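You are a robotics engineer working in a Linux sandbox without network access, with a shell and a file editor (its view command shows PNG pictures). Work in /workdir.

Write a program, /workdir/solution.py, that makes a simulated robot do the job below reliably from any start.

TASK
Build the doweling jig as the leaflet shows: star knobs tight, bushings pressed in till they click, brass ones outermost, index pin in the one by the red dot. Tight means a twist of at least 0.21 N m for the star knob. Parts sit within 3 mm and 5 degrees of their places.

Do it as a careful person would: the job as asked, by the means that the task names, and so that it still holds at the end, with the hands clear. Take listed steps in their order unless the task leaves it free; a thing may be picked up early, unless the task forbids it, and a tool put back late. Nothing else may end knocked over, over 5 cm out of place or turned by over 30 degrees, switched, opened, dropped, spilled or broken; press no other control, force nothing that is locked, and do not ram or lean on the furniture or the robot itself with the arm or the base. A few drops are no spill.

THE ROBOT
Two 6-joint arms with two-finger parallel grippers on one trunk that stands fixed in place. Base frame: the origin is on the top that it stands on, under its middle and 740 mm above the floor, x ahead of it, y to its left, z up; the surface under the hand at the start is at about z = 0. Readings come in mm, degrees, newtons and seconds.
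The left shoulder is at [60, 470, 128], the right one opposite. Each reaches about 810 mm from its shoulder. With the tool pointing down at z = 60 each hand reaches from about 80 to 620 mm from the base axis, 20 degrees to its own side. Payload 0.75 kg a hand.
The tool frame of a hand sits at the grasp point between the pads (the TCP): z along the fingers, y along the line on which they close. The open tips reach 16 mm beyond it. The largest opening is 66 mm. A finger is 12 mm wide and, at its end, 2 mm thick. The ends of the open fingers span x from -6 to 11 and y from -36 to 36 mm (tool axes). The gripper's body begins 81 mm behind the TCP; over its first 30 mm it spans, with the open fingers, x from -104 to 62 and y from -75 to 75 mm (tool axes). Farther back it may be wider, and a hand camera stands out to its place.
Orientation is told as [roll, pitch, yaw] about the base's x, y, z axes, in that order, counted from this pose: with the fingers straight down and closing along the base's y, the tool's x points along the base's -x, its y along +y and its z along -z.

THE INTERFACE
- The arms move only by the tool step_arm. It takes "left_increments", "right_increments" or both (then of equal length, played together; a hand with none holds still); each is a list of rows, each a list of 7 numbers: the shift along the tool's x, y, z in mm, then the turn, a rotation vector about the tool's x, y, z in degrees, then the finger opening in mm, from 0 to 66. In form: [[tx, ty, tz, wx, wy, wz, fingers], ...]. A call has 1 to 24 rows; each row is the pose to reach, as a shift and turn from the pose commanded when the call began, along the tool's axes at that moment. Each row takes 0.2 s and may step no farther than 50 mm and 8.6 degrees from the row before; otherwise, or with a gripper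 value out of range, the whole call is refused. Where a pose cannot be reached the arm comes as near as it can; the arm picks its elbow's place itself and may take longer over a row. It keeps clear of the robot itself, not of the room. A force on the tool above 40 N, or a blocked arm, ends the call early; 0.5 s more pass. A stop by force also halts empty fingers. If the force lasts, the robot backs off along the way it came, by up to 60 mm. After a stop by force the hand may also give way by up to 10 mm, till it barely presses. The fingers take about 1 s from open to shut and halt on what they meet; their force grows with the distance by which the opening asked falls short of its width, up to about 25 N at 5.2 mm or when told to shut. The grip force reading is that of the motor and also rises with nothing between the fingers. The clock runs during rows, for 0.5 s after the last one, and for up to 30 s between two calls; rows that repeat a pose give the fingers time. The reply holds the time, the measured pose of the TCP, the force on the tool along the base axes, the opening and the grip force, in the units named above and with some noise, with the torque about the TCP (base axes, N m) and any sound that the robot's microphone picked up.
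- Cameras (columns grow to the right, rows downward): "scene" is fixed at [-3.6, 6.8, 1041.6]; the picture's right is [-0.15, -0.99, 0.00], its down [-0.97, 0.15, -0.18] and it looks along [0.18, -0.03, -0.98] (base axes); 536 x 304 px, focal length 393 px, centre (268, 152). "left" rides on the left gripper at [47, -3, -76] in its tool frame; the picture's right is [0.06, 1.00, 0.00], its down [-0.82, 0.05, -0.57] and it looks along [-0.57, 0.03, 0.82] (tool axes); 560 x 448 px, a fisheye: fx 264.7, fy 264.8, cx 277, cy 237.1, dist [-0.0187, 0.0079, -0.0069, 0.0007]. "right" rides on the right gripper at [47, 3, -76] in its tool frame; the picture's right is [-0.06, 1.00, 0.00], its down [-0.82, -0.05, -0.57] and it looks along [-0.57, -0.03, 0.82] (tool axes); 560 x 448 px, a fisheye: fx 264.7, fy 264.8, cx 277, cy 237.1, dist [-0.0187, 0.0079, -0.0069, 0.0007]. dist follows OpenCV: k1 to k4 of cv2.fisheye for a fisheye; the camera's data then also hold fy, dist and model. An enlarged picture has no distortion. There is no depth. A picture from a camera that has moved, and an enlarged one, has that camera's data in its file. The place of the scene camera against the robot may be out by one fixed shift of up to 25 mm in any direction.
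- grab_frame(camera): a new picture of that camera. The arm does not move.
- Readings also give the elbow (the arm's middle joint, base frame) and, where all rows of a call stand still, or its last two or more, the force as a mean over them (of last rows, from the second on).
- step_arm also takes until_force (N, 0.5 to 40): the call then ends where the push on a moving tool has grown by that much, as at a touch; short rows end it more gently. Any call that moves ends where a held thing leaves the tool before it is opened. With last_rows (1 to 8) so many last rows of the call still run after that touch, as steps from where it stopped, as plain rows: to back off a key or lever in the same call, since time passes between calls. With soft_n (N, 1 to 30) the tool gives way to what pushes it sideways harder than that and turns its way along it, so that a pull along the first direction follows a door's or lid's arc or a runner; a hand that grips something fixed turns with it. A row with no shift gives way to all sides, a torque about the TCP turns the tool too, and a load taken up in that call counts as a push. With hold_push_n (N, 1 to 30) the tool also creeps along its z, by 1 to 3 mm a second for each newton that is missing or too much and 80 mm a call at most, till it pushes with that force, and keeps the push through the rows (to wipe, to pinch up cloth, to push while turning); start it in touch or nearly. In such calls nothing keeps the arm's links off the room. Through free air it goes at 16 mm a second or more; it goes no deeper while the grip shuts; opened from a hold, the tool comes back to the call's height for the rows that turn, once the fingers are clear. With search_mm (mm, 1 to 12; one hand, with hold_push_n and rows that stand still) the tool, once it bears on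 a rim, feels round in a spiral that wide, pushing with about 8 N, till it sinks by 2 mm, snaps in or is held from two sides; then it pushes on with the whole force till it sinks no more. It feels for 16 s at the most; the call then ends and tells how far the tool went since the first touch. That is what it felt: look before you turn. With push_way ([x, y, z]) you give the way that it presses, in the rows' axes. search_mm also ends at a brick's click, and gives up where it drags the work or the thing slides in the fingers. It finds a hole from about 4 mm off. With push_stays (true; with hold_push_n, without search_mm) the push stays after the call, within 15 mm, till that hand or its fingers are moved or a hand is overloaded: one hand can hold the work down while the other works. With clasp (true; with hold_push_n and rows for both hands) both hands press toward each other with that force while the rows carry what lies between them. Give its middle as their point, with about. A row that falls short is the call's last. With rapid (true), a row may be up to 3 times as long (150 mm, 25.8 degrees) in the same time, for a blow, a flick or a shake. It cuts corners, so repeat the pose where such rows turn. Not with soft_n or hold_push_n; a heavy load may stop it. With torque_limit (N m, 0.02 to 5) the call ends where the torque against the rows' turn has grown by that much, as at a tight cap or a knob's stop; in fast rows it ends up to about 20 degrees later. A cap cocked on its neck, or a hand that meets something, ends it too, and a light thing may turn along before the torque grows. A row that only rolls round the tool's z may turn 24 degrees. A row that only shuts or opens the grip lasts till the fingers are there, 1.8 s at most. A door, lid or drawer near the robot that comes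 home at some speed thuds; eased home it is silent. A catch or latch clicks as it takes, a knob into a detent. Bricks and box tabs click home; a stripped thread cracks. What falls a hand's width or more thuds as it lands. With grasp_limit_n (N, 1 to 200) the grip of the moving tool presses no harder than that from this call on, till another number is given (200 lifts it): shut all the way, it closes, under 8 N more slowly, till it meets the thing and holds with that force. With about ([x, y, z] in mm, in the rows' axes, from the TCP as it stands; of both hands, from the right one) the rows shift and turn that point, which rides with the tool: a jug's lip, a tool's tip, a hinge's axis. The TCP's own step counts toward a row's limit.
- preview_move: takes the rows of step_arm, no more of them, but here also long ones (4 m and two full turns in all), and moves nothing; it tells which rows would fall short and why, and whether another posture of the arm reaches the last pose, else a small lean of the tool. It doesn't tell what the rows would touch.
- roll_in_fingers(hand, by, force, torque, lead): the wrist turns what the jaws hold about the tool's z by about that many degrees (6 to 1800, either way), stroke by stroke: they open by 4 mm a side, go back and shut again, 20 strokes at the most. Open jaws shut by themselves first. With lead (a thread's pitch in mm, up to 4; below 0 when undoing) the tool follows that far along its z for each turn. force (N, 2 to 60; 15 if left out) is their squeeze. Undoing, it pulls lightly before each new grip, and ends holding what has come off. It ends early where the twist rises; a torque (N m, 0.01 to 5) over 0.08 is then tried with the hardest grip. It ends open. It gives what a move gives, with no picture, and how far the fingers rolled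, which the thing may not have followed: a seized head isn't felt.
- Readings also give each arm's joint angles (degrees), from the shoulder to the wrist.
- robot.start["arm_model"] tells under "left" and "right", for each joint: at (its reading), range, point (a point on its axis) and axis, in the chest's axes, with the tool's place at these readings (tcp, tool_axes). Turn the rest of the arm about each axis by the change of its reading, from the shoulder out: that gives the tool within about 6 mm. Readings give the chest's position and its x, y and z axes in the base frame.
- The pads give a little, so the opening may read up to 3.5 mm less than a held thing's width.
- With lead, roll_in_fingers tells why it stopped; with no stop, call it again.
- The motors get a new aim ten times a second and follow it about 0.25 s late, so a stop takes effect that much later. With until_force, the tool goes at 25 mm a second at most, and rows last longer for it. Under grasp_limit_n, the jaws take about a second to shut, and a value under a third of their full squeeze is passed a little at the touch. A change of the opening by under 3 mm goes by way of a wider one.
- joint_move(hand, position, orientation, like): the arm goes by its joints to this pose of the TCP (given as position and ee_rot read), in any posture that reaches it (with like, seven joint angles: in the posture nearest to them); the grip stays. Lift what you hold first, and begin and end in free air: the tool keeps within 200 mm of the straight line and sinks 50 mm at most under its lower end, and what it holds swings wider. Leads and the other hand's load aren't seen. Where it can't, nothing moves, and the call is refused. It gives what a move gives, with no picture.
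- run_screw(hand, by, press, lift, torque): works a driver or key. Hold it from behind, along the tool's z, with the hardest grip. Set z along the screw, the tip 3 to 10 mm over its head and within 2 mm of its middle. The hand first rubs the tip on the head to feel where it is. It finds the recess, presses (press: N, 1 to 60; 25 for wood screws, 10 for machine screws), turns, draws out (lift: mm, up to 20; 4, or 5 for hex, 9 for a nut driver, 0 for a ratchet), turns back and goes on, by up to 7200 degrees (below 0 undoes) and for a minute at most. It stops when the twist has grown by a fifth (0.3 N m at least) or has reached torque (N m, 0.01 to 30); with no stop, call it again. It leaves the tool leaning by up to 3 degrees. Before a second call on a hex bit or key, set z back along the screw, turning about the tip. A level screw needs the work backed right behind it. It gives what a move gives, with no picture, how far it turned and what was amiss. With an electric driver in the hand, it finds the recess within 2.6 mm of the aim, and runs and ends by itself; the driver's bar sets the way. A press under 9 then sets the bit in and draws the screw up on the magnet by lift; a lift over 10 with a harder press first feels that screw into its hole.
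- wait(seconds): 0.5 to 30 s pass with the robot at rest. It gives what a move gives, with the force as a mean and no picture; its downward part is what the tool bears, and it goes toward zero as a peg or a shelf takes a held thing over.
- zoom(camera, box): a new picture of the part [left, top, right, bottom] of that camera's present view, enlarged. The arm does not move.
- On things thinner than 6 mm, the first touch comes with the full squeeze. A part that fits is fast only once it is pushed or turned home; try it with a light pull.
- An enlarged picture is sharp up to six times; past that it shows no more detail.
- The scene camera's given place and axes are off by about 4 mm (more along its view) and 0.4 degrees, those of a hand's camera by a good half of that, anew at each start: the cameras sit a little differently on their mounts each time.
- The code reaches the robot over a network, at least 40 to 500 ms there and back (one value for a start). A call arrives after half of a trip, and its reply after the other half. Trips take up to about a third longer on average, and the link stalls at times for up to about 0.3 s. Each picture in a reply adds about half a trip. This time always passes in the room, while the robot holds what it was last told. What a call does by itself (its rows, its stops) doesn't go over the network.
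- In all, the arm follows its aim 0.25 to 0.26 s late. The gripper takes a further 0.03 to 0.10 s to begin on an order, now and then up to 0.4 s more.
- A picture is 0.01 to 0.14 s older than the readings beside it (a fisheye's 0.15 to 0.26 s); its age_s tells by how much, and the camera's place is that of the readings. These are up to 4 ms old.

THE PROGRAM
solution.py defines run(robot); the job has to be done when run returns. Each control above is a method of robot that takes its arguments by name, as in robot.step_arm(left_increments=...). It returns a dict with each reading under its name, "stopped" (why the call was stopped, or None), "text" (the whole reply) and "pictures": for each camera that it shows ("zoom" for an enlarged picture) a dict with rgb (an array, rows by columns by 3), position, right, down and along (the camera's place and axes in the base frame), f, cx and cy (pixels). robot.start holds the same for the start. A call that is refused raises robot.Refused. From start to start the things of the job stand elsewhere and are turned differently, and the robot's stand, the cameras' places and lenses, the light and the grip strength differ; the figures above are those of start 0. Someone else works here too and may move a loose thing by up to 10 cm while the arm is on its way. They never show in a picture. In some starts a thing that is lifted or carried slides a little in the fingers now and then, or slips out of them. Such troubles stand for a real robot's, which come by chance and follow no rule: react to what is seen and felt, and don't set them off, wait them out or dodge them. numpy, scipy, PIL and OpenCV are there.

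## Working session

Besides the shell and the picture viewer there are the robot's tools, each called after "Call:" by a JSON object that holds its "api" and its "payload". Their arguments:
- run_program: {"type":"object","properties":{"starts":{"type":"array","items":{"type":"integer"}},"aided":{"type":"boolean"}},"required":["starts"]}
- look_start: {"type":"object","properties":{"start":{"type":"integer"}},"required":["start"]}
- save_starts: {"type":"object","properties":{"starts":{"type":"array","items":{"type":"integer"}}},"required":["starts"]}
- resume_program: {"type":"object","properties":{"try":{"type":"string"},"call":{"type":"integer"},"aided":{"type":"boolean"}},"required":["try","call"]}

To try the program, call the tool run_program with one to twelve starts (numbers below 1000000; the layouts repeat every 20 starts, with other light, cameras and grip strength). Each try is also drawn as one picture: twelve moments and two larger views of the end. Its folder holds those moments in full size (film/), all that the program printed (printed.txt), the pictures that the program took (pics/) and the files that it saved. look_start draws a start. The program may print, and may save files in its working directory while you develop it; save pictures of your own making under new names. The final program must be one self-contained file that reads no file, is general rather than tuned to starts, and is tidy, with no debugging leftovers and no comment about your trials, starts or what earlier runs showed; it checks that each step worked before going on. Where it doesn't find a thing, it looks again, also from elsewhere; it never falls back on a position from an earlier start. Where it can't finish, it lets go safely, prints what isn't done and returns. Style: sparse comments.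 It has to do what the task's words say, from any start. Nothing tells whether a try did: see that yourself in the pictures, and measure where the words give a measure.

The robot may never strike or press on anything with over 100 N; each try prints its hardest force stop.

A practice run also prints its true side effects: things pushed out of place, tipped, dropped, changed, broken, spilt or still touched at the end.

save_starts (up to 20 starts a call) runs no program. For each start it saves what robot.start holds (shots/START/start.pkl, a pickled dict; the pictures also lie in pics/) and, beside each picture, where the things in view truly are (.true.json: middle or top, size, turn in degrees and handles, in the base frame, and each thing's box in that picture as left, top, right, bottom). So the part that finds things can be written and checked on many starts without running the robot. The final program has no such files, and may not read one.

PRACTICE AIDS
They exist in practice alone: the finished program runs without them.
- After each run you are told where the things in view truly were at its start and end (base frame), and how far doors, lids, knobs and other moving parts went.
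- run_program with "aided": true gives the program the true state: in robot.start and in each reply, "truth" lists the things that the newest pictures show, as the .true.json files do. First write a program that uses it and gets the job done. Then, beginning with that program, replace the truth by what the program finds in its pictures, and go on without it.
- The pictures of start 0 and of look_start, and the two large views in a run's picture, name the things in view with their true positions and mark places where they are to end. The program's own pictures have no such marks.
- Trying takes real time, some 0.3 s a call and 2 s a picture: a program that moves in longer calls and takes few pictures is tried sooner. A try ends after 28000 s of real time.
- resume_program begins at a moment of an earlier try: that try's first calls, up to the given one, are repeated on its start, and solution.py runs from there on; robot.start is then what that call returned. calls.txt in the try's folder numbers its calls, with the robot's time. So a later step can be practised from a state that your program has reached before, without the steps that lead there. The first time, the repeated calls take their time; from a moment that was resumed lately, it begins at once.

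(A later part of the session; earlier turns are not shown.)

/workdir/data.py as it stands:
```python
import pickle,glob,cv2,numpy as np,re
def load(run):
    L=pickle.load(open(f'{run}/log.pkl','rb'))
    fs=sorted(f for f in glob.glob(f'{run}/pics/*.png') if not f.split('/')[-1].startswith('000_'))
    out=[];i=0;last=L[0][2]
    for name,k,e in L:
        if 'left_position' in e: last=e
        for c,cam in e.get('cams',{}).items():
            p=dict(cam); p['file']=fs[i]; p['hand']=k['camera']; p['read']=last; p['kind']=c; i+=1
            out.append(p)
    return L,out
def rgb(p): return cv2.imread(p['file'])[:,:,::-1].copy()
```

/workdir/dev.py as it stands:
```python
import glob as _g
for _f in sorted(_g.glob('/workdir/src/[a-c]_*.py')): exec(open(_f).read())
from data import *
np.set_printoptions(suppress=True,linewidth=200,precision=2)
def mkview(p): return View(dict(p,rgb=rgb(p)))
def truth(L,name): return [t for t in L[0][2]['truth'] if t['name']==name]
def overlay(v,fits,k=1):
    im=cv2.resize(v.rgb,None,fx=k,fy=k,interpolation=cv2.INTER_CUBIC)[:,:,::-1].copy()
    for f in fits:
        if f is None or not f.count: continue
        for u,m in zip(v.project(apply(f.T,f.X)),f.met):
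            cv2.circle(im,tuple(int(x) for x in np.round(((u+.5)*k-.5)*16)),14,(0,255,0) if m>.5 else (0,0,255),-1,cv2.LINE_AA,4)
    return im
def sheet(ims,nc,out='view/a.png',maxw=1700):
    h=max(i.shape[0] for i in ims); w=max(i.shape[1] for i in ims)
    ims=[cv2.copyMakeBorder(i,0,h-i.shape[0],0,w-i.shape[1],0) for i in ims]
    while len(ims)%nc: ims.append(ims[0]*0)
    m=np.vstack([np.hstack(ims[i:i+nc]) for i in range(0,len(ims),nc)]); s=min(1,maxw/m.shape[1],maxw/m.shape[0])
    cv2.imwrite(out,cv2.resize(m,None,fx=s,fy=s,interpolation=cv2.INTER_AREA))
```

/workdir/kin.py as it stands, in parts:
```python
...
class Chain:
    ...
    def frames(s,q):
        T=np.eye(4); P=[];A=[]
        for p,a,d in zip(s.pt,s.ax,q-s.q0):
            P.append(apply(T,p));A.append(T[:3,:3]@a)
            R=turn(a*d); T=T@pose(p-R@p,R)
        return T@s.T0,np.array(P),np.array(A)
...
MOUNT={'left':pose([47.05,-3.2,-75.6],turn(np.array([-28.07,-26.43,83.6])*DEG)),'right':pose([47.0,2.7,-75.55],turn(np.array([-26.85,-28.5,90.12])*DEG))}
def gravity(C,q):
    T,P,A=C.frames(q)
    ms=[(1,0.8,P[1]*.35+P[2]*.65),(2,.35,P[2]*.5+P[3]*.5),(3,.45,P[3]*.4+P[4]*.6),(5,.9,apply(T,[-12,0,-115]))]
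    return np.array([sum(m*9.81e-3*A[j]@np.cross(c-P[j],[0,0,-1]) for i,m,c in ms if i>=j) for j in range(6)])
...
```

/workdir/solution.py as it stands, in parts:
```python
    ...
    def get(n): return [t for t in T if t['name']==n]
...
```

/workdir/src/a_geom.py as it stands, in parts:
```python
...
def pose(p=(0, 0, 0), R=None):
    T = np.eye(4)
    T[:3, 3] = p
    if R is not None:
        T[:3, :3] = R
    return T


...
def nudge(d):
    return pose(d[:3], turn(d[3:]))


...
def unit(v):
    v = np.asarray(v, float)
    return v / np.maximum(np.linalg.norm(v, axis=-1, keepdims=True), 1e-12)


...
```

View /workdir/view/a.png

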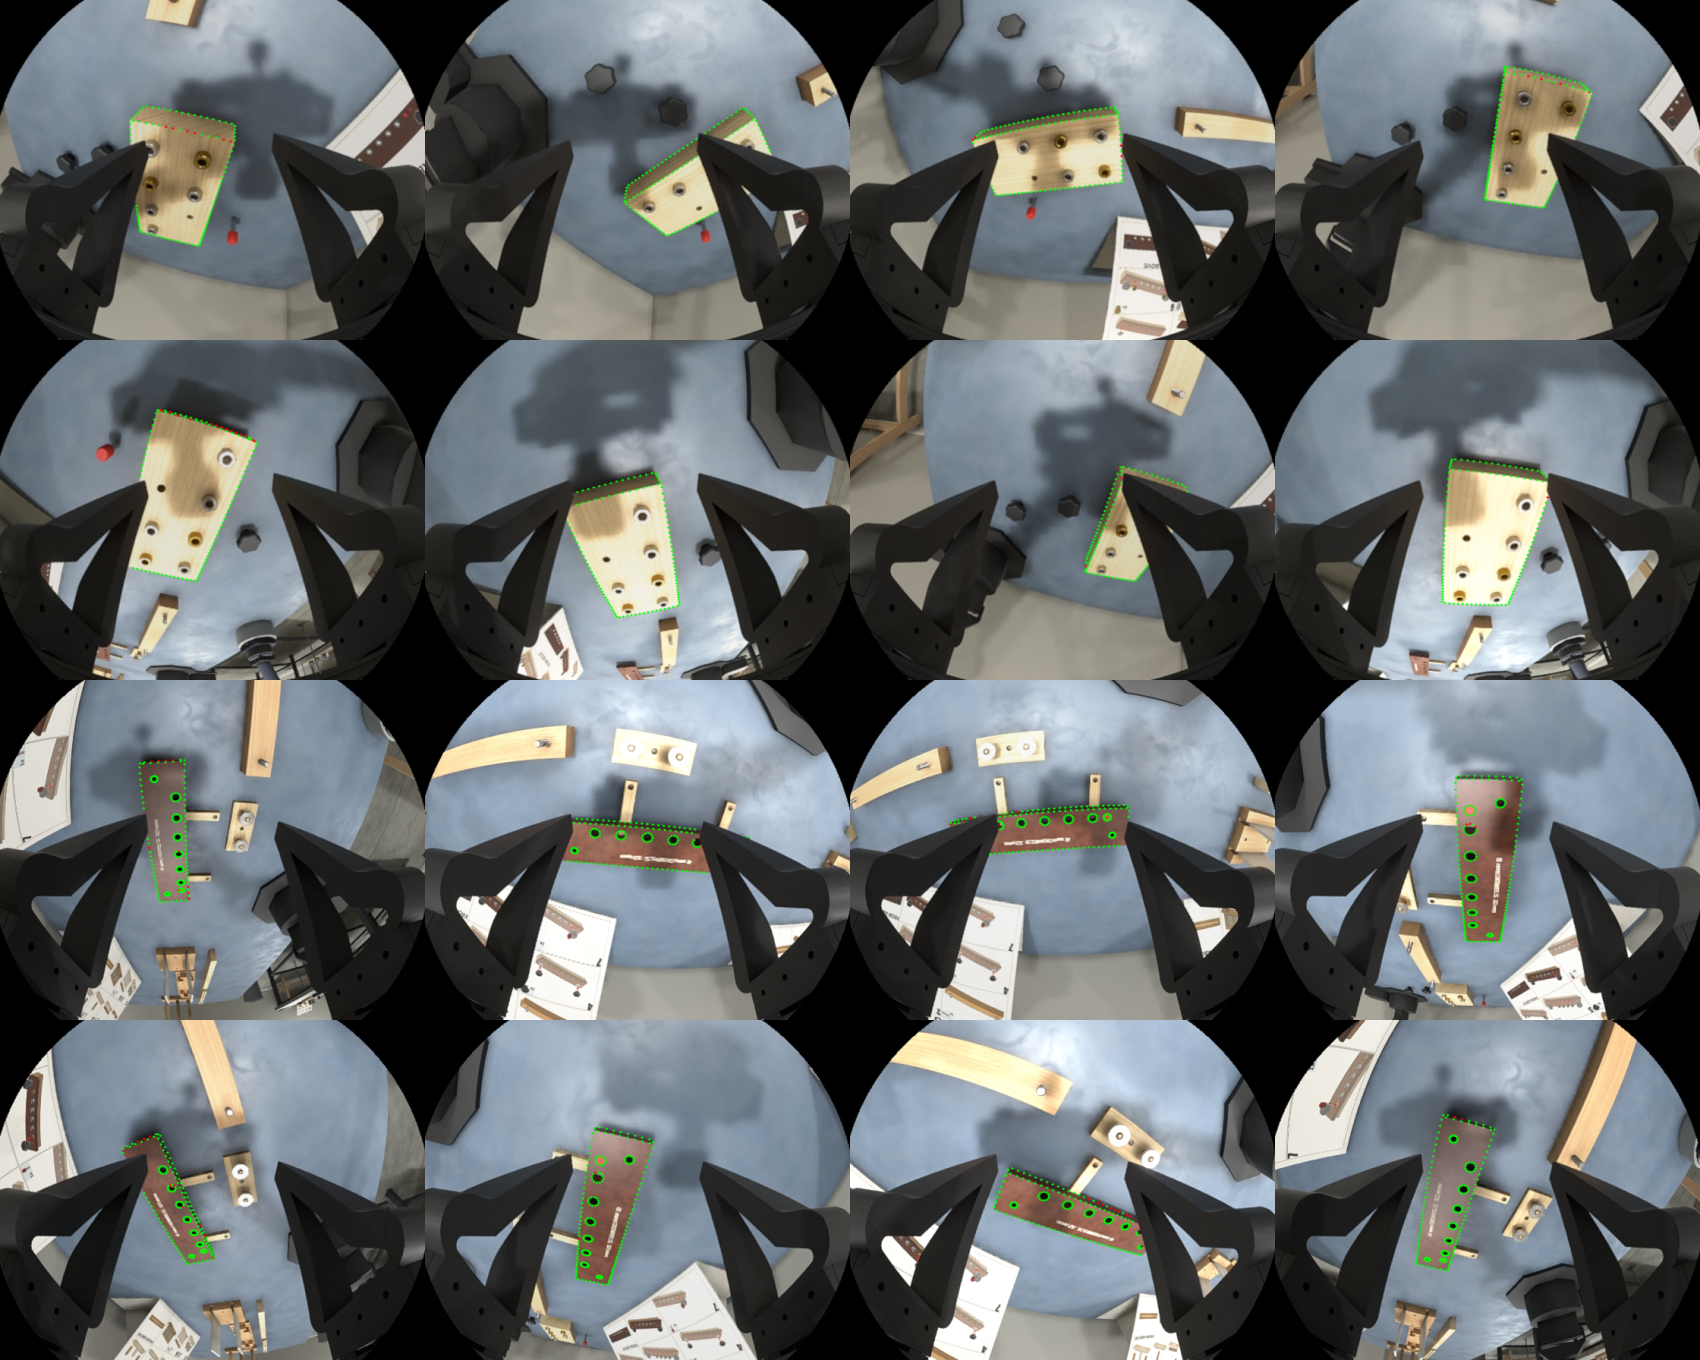

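```bash
cd /workdir; python3 - <<'E'
import pickle
L=pickle.load(open('runs/006_start12/log.pkl','rb'))
for i,(n,k,e) in enumerate(L):
    if e.get('stopped'): print(n,k,e['stopped'],L[i-1][1],[(e[h+'_position'],e[h+'_joint angles'],e[h+'_contact_force']) for h in('left','right')])
E
cat > batch.py <<'E'
from dev import *
from kin import Chain,ik,MOUNT,readq,gravity
import kin; kin.turn=turn
from scipy.optimize import least_squares
import sys
OUT=pickle.load(open('wide.pkl','rb'))
G={'off':np.array([2,1,1,3,3,3])*DEG,'mnt':np.array([2,2,3,.3*DEG,.3*DEG,.3*DEG]),'sag':np.array([1e-6,.3,.3,1,1,1e-6])*DEG,'base':np.array([8,8,3,.5*DEG,.5*DEG,1e-6]),'gain':np.ones(6)*.02,'len':np.array([3,3,3.]),'tilt':np.array([1,1])*DEG}
def solve(s,h,groups):
    M,O,am=OUT[s]; M=[m for m in M if m['h']==h and m['quality']>.8 and m['count']>60]
    C=Chain(am[h],np.array([0,0,128.])); names=sorted(set(m['n'] for m in M))
    qm=np.mean([m['q'] for m in M],0)
    for m in M:
        m['g']=gravity(C,m['q']); F=np.diag([.3,.3,.3,.06*DEG,.06*DEG,.06*DEG])**2
        H=np.linalg.solve(np.eye(6)+m['H']@F,m['H']); w,V=np.linalg.eigh((H+H.T)/2); m['W']=(V*np.sqrt(np.maximum(w,0))).T
        m['z']=np.linalg.solve(m['H']+np.diag([1e-4]*3+[1]*3),m['b'])
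    sd=np.concatenate([G[g] for g in groups]+[np.array([.4,.4,1 if n!='block' else .05]+([.02*DEG]*2 if n!='plate' else [5*DEG]*2)+[.4*DEG]) for n in names])
    def split(x):
        d={g:np.zeros(len(G[g])) for g in G}; i=0
        for g in groups: d[g]=x[i:i+len(G[g])]; i+=len(G[g])
        for n in names: d[n]=x[i:i+6]; i+=6
        return d
    sh=pose(C.pt[1])
    def rs(u):
        d=split(u*sd); out=[]; B=sh@nudge(d['base'])@inv(sh); Os={n:O[n]@nudge(d[n]) for n in names}; Mt=nudge(np.r_[0,0,0,d['tilt'],0])@MOUNT[h]@nudge(d['mnt'])
        for m in M:
            T,P,A=C.frames(m['q']+d['off']+d['sag']*m['g']+d['gain']*(m['q']-qm))
            T[:3,3]+=d['len'][0]*unit(P[2]-P[1])+d['len'][1]*unit(P[4]-P[2])+d['len'][2]*T[:3,2]
            out.append(m['W']@(gap(m['T'],inv(B@T@Mt)@Os[m['n']])-m['z']))
        r=np.array(out); n=np.linalg.norm(r,axis=1,keepdims=True)
        return np.r_[(r/(1+(n/5)**2)**.25).ravel(),u]
    r=least_squares(rs,np.zeros(len(sd)),max_nfev=12); d=split(r.x*sd)
    f=lambda g:d[g]/np.where(G[g]<.06,DEG if g!='gain' else .01,1)
    print(s,h,'n',len(M),'chi/n %.2f'%(2*r.cost/len(M)),' '.join(g+str(np.round(f(g),1)) for g in groups if g!='mnt'),*[n[0]+str(np.round(d[n][:3],1)) for n in names],flush=True)
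for groups in [g.split(',') for g in sys.argv[1:]]:
    for s in (12,32,2):
        for h in('right','left'): solve(s,h,groups)
    print()
E
time python3 batch.py off,mnt off,mnt,base off,mnt,sag off,mnt,gain off,mnt,len,tilt
```

```text
wait {'seconds': 0.5} stopped (right hand): the force on the tool passed its limit at 40 N (the readings are from after the stop); the commanded pose is now the measured one {'hand': 'right', 'position': [333.8239930812983, 9.327555007487476, 180.56649484561638], 'orientation': [-0.0, 0.0, 144.3649856469054]} [([299.5, 449.7, 246.2], [4.8, -21.9, 0.0, 108.6, 0.0, 94.0, 4.9], [0.3, 0.5, -0.1]), ([326.6, -2.1, 145.2], [60.3, 55.2, 0.0, 16.7, 0.1, 115.8, -84.1], [-16.8, -28.0, -10.3])]
12 right n 32 chi/n 36.58 off[-0.4  0.8 -1.  -2.8  3.9  2.5] b[ 2.7 -5.2  0. ] f[ 1.  -0.3 -1.8]
12 left n 34 chi/n 7.95 off[-0.1 -0.4  0.2  0.8 -0.8  1.3] f[ 0.6  0.5 -0.1] p[1.  0.9 0.6]
32 right n 34 chi/n 32.40 off[-0.4  0.7 -0.9 -2.7  3.9  2.8] b[ 2.7 -4.8  0. ] f[ 1.5 -0.7 -1.5]
32 left n 31 chi/n 8.92 off[-0.1 -0.5  0.3  0.9 -0.8  1.3] f[ 0.6  0.7 -0.5] p[1.4 1.3 0.3]
2 right n 40 chi/n 16.96 off[ 1.9  0.2  0.1 -3.9 -2.7  2. ] b[ 1.2  3.7 -0. ] f[0.4 0.  0.8] p[ 0.7 -1.6  0.2]
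2 left n 50 chi/n 7.24 off[ 0.6  0.1  0.5 -0.2 -2.2  3.1] f[0.2 0.6 0. ] p[ 1.5  1.9 -0.8]

12 right n 32 chi/n 18.22 off[ 0.9 -0.  -0.  -2.7  4.   2.7] base[14.2  2.4 -1.1  0.1  0.1 -0. ] b[ 0.3 -0.1  0. ] f[-0.3 -0.  -0. ]
12 left n 34 chi/n 6.33 off[-0.2 -0.2  0.   0.7 -0.8  1.3] base[-1.4  0.9  0.8 -0.1  0.5  0. ] f[ 0.1 -0.1  0.2] p[-0.1  0.1 -0.3]
32 right n 34 chi/n 16.33 off[ 0.7 -0.2 -0.1 -2.6  4.2  3. ] base[12.7  2.8 -2.5 -0.1  0.1 -0. ] b[0.3 0.  0. ] f[-0.3 -0.1 -0.1]
32 left n 31 chi/n 5.74 off[-0.3 -0.1  0.   0.8 -0.9  1.3] base[-2.4  1.2  2.5 -0.2  0.6  0. ] f[ 0.  -0.   0.3] p[-0.   0.1 -0.6]
2 right n 40 chi/n 13.19 off[ 1.2 -0.1  0.2 -3.9 -2.7  1.9] base[-7.5  4.1  1.3 -0.3  0.1  0. ] b[ 0.2  0.1 -0. ] f[-0.6 -0.1  0.7] p[0.5 0.  0.2]
2 left n 50 chi/n 5.94 off[ 0.  -0.1  0.4 -0.2 -2.3  3. ] base[-5.  -1.3  1.6  0.3  0.  -0. ] f[-0.4  0.2  0.1] p[ 0.4 -0.1 -0.3]

12 right n 32 chi/n 31.32 off[-0.4  1.9 -1.9 -2.7  3.8  2.5] sag[-0.  -0.1  0.2 -1.2  0.4 -0. ] b[ 2.2 -4.2 -0. ] f[-0.3  0.1 -0.5]
12 left n 34 chi/n 7.68 off[-0.1 -0.5  0.5  0.8 -0.8  1.3] sag[-0.   0.  -0.1  0.2 -0.1 -0. ] f[0.3 0.4 0.1] p[0.8 0.7 0.9]
32 right n 34 chi/n 27.55 off[-0.4  1.9 -1.5 -2.7  4.   2.8] sag[-0.  -0.1  0.1 -0.8  0.6  0. ] b[ 2.2 -3.7 -0. ] f[ 0.2 -0.3 -0.1]
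32 left n 31 chi/n 8.25 off[-0.1 -0.9  0.5  0.9 -0.8  1.3] sag[ 0.   0.  -0.   0.3 -0.2  0. ] f[ 0.1  0.5 -0.3] p[1.2 0.9 0.7]
2 right n 40 chi/n 16.61 off[ 1.9  0.2  1.  -3.9 -2.7  2.1] sag[ 0.  -0.  -0.2 -0.  -0.3 -0. ] b[ 1.3  3.5 -0. ] f[ 0.3 -0.1  1.1] p[ 0.6 -1.5  0.4]
2 left n 50 chi/n 6.77 off[ 0.6 -0.1  0.4 -0.2 -2.3  3.1] sag[ 0.   0.   0.1  0.1 -0.7  0. ] f[-0.1  0.4  0.3] p[ 1.2  1.5 -0.4]

12 right n 32 chi/n 27.33 off[-0.3  1.4 -1.2 -2.8  3.6  2.6] gain[-1.6 -1.3  0.2  0.8  1.2 -0.3] b[ 0.6 -4.4 -0. ] f[-0.5  1.1  0.3]
12 left n 34 chi/n 7.48 off[-0.1 -0.6  0.2  0.8 -0.7  1.2] gain[ 0.3  0.4  0.1 -0.4 -0.1  0. ] f[ 0.2  0.1 -0. ] p[0.4 0.6 0.7]
32 right n 34 chi/n 23.39 off[-0.3  1.3 -1.2 -2.7  3.7  2.8] gain[-1.6 -1.3  0.3  0.5  1.3 -0.2] b[ 0.6 -3.8 -0. ] f[-0.1  0.7  0.6]
32 left n 31 chi/n 7.70 off[-0.1 -0.8  0.3  0.9 -0.6  1.3] gain[ 0.5  0.7  0.  -0.2 -0.2  0.1] f[-0.1  0.  -0.2] p[0.6 0.9 0.7]
2 right n 40 chi/n 16.87 off[ 2.   0.2  0.1 -3.9 -2.6  2. ] gain[-0.  -0.1 -0.1  0.1 -0.3 -0. ] b[ 1.1  3.7 -0. ] f[0.4 0.  0.8] p[ 0.7 -1.6  0.2]
2 left n 50 chi/n 6.82 off[ 0.6 -0.2  0.6 -0.2 -2.1  3.1] gain[ 0.3  0.2 -0.2 -0.2 -0.4  0. ] f[-0.4  0.1  0.3] p[ 1.   1.4 -0.5]

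12 right n 32 chi/n 31.55 off[-0.4  0.4 -0.7 -2.7  4.2  2.5] len[2.4 4.1 0.7] tilt[0.  0.2] b[ 2.3 -4.8  0. ] f[-1.   0.5 -0.9]
12 left n 34 chi/n 7.76 off[-0.1 -0.3  0.2  0.8 -0.9  1.3] len[-0.8 -0.5  0.5] tilt[0. 0.] f[ 0.2  0.4 -0.1] p[0.9 0.8 0.6]
32 right n 34 chi/n 27.37 off[-0.4  0.3 -0.6 -2.6  4.2  2.7] len[1.9 4.3 1.3] tilt[0.2 0.2] b[ 2.2 -4.2  0. ] f[-0.5  0.1 -0.4]
32 left n 31 chi/n 8.28 off[-0.1 -0.3  0.1  0.9 -0.9  1.3] len[-1.  -1.4 -1.4] tilt[ 0.3 -0. ] f[-0.1  0.4 -0.4] p[1.3 1.1 0.5]
2 right n 40 chi/n 16.92 off[ 1.9  0.1  0.2 -3.9 -2.7  2. ] len[-0.1  0.3  0.3] tilt[0.  0.1] b[ 1.1  3.7 -0. ] f[0.3 0.  0.9] p[ 0.6 -1.6  0.2]
2 left n 50 chi/n 7.10 off[ 0.6  0.1  0.4 -0.2 -2.2  3.1] len[-0.3 -0.6  0.4] tilt[0.2 0.2] f[-0.1  0.4  0.2] p[ 1.3  1.7 -0.6]

real	0m54.921s
user	1m1.690s
sys	0m0.071s
```

```bash
cd /workdir; ls; ls runs; cat src/a_geom.py src/b_shapes.py
```

```text
batch.py
calib1.py
data.py
dev.py
fing.py
fitdev.py
geo.py
kin.py
mosaic.py
pics
pnp.pkl
pnp_all.py
runs
shots
solution.py
src
start0
tile.py
view
wide.pkl
wide.py
002_start0
003_start0
004_start0
004_start11
004_start12
004_start2
005_start12
006_start11
006_start12
006_start2
006_start32
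006_start34
"""Builds the doweling jig: plate, washers, star knobs, bushings, index pin."""
import cv2
import numpy as np
from scipy import ndimage
from scipy.spatial.transform import Rotation

UP = np.array([0.0, 0.0, 1.0])
TOOL_DOWN = np.diag([-1.0, 1.0, -1.0])
DEG = np.pi / 180


# ---------------------------------------------------------------- poses

def pose(p=(0, 0, 0), R=None):
    T = np.eye(4)
    T[:3, 3] = p
    if R is not None:
        T[:3, :3] = R
    return T


def inv(T):
    return pose(-T[:3, :3].T @ T[:3, 3], T[:3, :3].T)


def apply(T, X):
    return np.asarray(X, float) @ T[:3, :3].T + T[:3, 3]


def turn(v):
    return cv2.Rodrigues(np.asarray(v, float))[0]


def turn_of(R):
    return Rotation.from_matrix(R).as_rotvec()


def yawed(deg):
    return turn([0, 0, deg * DEG])


def yaw_of(T):
    return np.arctan2(T[1, 0], T[0, 0]) / DEG


def flat(x, y, z, yaw):
    return pose([x, y, z], yawed(yaw))


def nudge(d):
    return pose(d[:3], turn(d[3:]))


def gap(A, B):
    """The shift and turn that lead from A to B, in A's axes."""
    D = inv(A) @ B
    return np.r_[D[:3, 3], turn_of(D[:3, :3])]


def wrap(deg, period=360):
    return (deg + period / 2) % period - period / 2


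def unit(v):
    v = np.asarray(v, float)
    return v / np.maximum(np.linalg.norm(v, axis=-1, keepdims=True), 1e-12)


def skew(v):
    return np.array([[0, -v[2], v[1]], [v[2], 0, -v[0]], [-v[1], v[0], 0.0]])


def align(a, b):
    """The least turn that takes direction a to direction b."""
    axis = np.cross(unit(a), unit(b))
    return turn(unit(axis) * np.arctan2(np.linalg.norm(axis), unit(a) @ unit(b)))


# ---------------------------------------------------------------- shapes

class Shape:
    """Edges to look for and solids that hide them, in a part's own frame."""

    def __init__(self):
        self.lines, self.loops, self.barrels = [], [], []
        self.boxes, self.drums = [], []

    def box(self, lx, ly, z0, z1):
        corners = [(-lx / 2, -ly / 2), (lx / 2, -ly / 2), (lx / 2, ly / 2), (-lx / 2, ly / 2)]
        for a, b in zip(corners, corners[1:] + corners[:1]):
            self.lines += [((*a, z1), (*b, z1)), ((*a, z0), (*b, z0)), ((*a, z0), (*a, z1))]
        self.boxes.append((np.array([-lx / 2, -ly / 2, z0]), np.array([lx / 2, ly / 2, z1])))
        return self

    def rim(self, x, y, z, r, lobes=0.0):
        self.loops.append((np.array([x, y, z], float), r, lobes))
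        return self

    def lathe(self, x, y, profile):
        """A turned part, given as (radius, height) from its foot up."""
        for r, z in profile:
            self.rim(x, y, z, r)
        for (r0, z0), (r1, z1) in zip(profile, profile[1:]):
            if z1 > z0:
                self.drums.append((np.array([x, y], float), min(r0, r1), z0, z1))
            if r0 == r1:
                self.barrels.append((np.array([x, y], float), r0, z0, z1))
        return self

    def edges(self, eye, step):
        """Points and tangents about `step` mm apart, as seen from `eye`."""
        lines = list(self.lines)
        for c, r, z0, z1 in self.barrels:
            d = eye[:2] - c
            if np.linalg.norm(d) > r:
                half = np.arccos(r / np.linalg.norm(d))
                for a in np.arctan2(d[1], d[0]) + np.array([-half, half]):
                    p = c + r * np.array([np.cos(a), np.sin(a)])
                    lines.append(((*p, z0), (*p, z1)))
        X, T = [], []
        for a, b in lines:
            a, b = np.array(a, float), np.array(b, float)
            n = max(1, int(np.linalg.norm(b - a) / step))
            X.append(a + (np.arange(n)[:, None] + 0.5) / n * (b - a))
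            T.append(np.tile(unit(b - a), (n, 1)))
        for c, r, lobes in self.loops:
            n = max(12, int(2 * np.pi * r / step))
            a = np.arange(n) * 2 * np.pi / n
            out, along = np.c_[np.cos(a), np.sin(a), 0 * a], np.c_[-np.sin(a), np.cos(a), 0 * a]
            radius = (r + lobes * np.cos(6 * a))[:, None]
            X.append(c + radius * out)
            T.append(unit(radius * along - (6 * lobes * np.sin(6 * a))[:, None] * out))
        return np.vstack(X), np.vstack(T)

    def hides(self, eye, X, slack=0.15):
        """Which of the points X lie behind this shape's solids."""
        d = X - eye
        d = np.where(abs(d) < 1e-9, 1e-9, d)
        hidden = np.zeros(len(X), bool)
        for lo, hi in self.boxes:
            t0, t1 = (lo + slack - eye) / d, (hi - slack - eye) / d
            enter, leave = np.minimum(t0, t1).max(1), np.maximum(t0, t1).min(1)
            hidden |= (enter < leave) & (enter < 1) & (leave > 0)
        for c, r, z0, z1 in self.drums:
            o = eye[:2] - c
            a, b = (d[:, :2] ** 2).sum(1), d[:, :2] @ o
            root = np.sqrt(np.maximum(b * b - a * (o @ o - (r - slack) ** 2), 0))
            t0, t1 = (z0 + slack - eye[2]) / d[:, 2], (z1 - slack - eye[2]) / d[:, 2]
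            enter = np.maximum((-b - root) / a, np.minimum(t0, t1))
            leave = np.minimum((-b + root) / a, np.maximum(t0, t1))
            hidden |= (enter < leave) & (enter < 1) & (leave > 0)
        return hidden

    def extent(self):
        X = self.edges(np.array([0, 0, 1e3]), 8.0)[0]
        return X.min(0), X.max(0)


# Every part's frame sits in the middle of its top face (the fence's: of its wood).
FENCE_H, STUD_H, STUD_X = 29.0, 23.3, 108.0
PLATE_W, PLATE_H, STUD_Y, SEAT_Y = 58.0, 12.0, 11.0, -16.5
SEATS_X = (-80.0, -48.0, -16.0, 16.0, 48.0, 80.0)
DOT_X = -100.0
WASHER_H, WASHER_REST = 3.5, 26.0
KNOB_H = 24.0
BLOCK_H, HEAD_H, BUSHING_H = 36.0, 9.0, 21.0
PIN_H, PIN_HEAD_H = 47.0, 18.0
TIP_Z, TIP_X = 16.0, (9.1, -0.9)


def fence_shape():
    shape = Shape().box(259.8, 35.8, -FENCE_H, 0)
    for x in (-STUD_X, STUD_X):
        shape.lathe(x, 0, [(3.95, 0), (3.95, STUD_H - 1), (3.05, STUD_H)])
    return shape


def plate_shape():
    shape = Shape().box(260, PLATE_W, -PLATE_H, 0).rim(DOT_X, SEAT_Y, 0, 5)
    for x in (-STUD_X, STUD_X):
        shape.rim(x, STUD_Y, 0, 4.3)
    for x in SEATS_X:
        shape.rim(x, SEAT_Y, 0, 6.1)
    return shape


def knob_shape():
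    shape = Shape().rim(0, 0, 0, 14.3, 1.0).rim(0, 0, -1.5, 16.0, 1.0).rim(0, 0, -11, 16.0, 1.0)
    shape.drums.append((np.zeros(2), 14.9, -11, -1.5))
    shape.drums.append((np.zeros(2), 13.3, -11, 0))
    return shape


def finger_lines(opening, side):
    """The outline of a fingertip as its own hand's camera sees it: flank, end, inner edge."""
    y = side * opening / 2
    front, back = np.array([TIP_X[0], y, TIP_Z]), np.array([TIP_X[1], y, TIP_Z])
    heel = front + [0, side * 1.9, 0]
    flank, inner = np.array([0.197, side * 0.444, -1]), np.array([-0.349, side * 0.097, -1])
    return [(heel + 22 * flank, heel + 1.5 * flank), (front - [0.7, 0, 0], back + [0.7, 0, 0]),
            (back + 1.5 * inner, back + 35 * inner)]


def finger_shape(opening):
    shape = Shape()
    shape.lines = finger_lines(opening, -1) + finger_lines(opening, 1)
    return shape


def behind_fingers(eye, X, opening):
    """Which points, in the tool's frame, the fingers cover."""
    rays = unit(X - eye)
    hidden = np.zeros(len(X), bool)
    for side in (-1, 1):
        inside = np.array([3, side * (opening / 2 + 3), 0]) - eye
        covered = np.ones(len(X), bool)
        for a, b in finger_lines(opening, side):
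            normal = unit(np.cross(a - eye, b - eye))
            covered &= rays @ normal * np.sign(inside @ normal) > -0.006
        hidden |= covered
    return hidden


FENCE, PLATE, KNOB = fence_shape(), plate_shape(), knob_shape()
BLOCK = Shape().box(200, 100, -BLOCK_H, 0)
WASHER = Shape().lathe(0, 0, [(12, -WASHER_H), (12, 0)]).rim(0, 0, 0, 4.3)
BUSHING = Shape().lathe(0, 0, [(5.3, -BUSHING_H), (6, 1 - BUSHING_H), (6, -HEAD_H), (8.5, -HEAD_H),
                               (8.5, -0.8), (7.7, 0)]).rim(0, 0, 0, 5.0)
PIN = Shape().lathe(0, 0, [(2.9, -PIN_H), (3.95, 1.5 - PIN_H), (3.95, -PIN_HEAD_H), (7.5, -PIN_HEAD_H),
                           (7.5, -1.5), (6.0, 0)])
```

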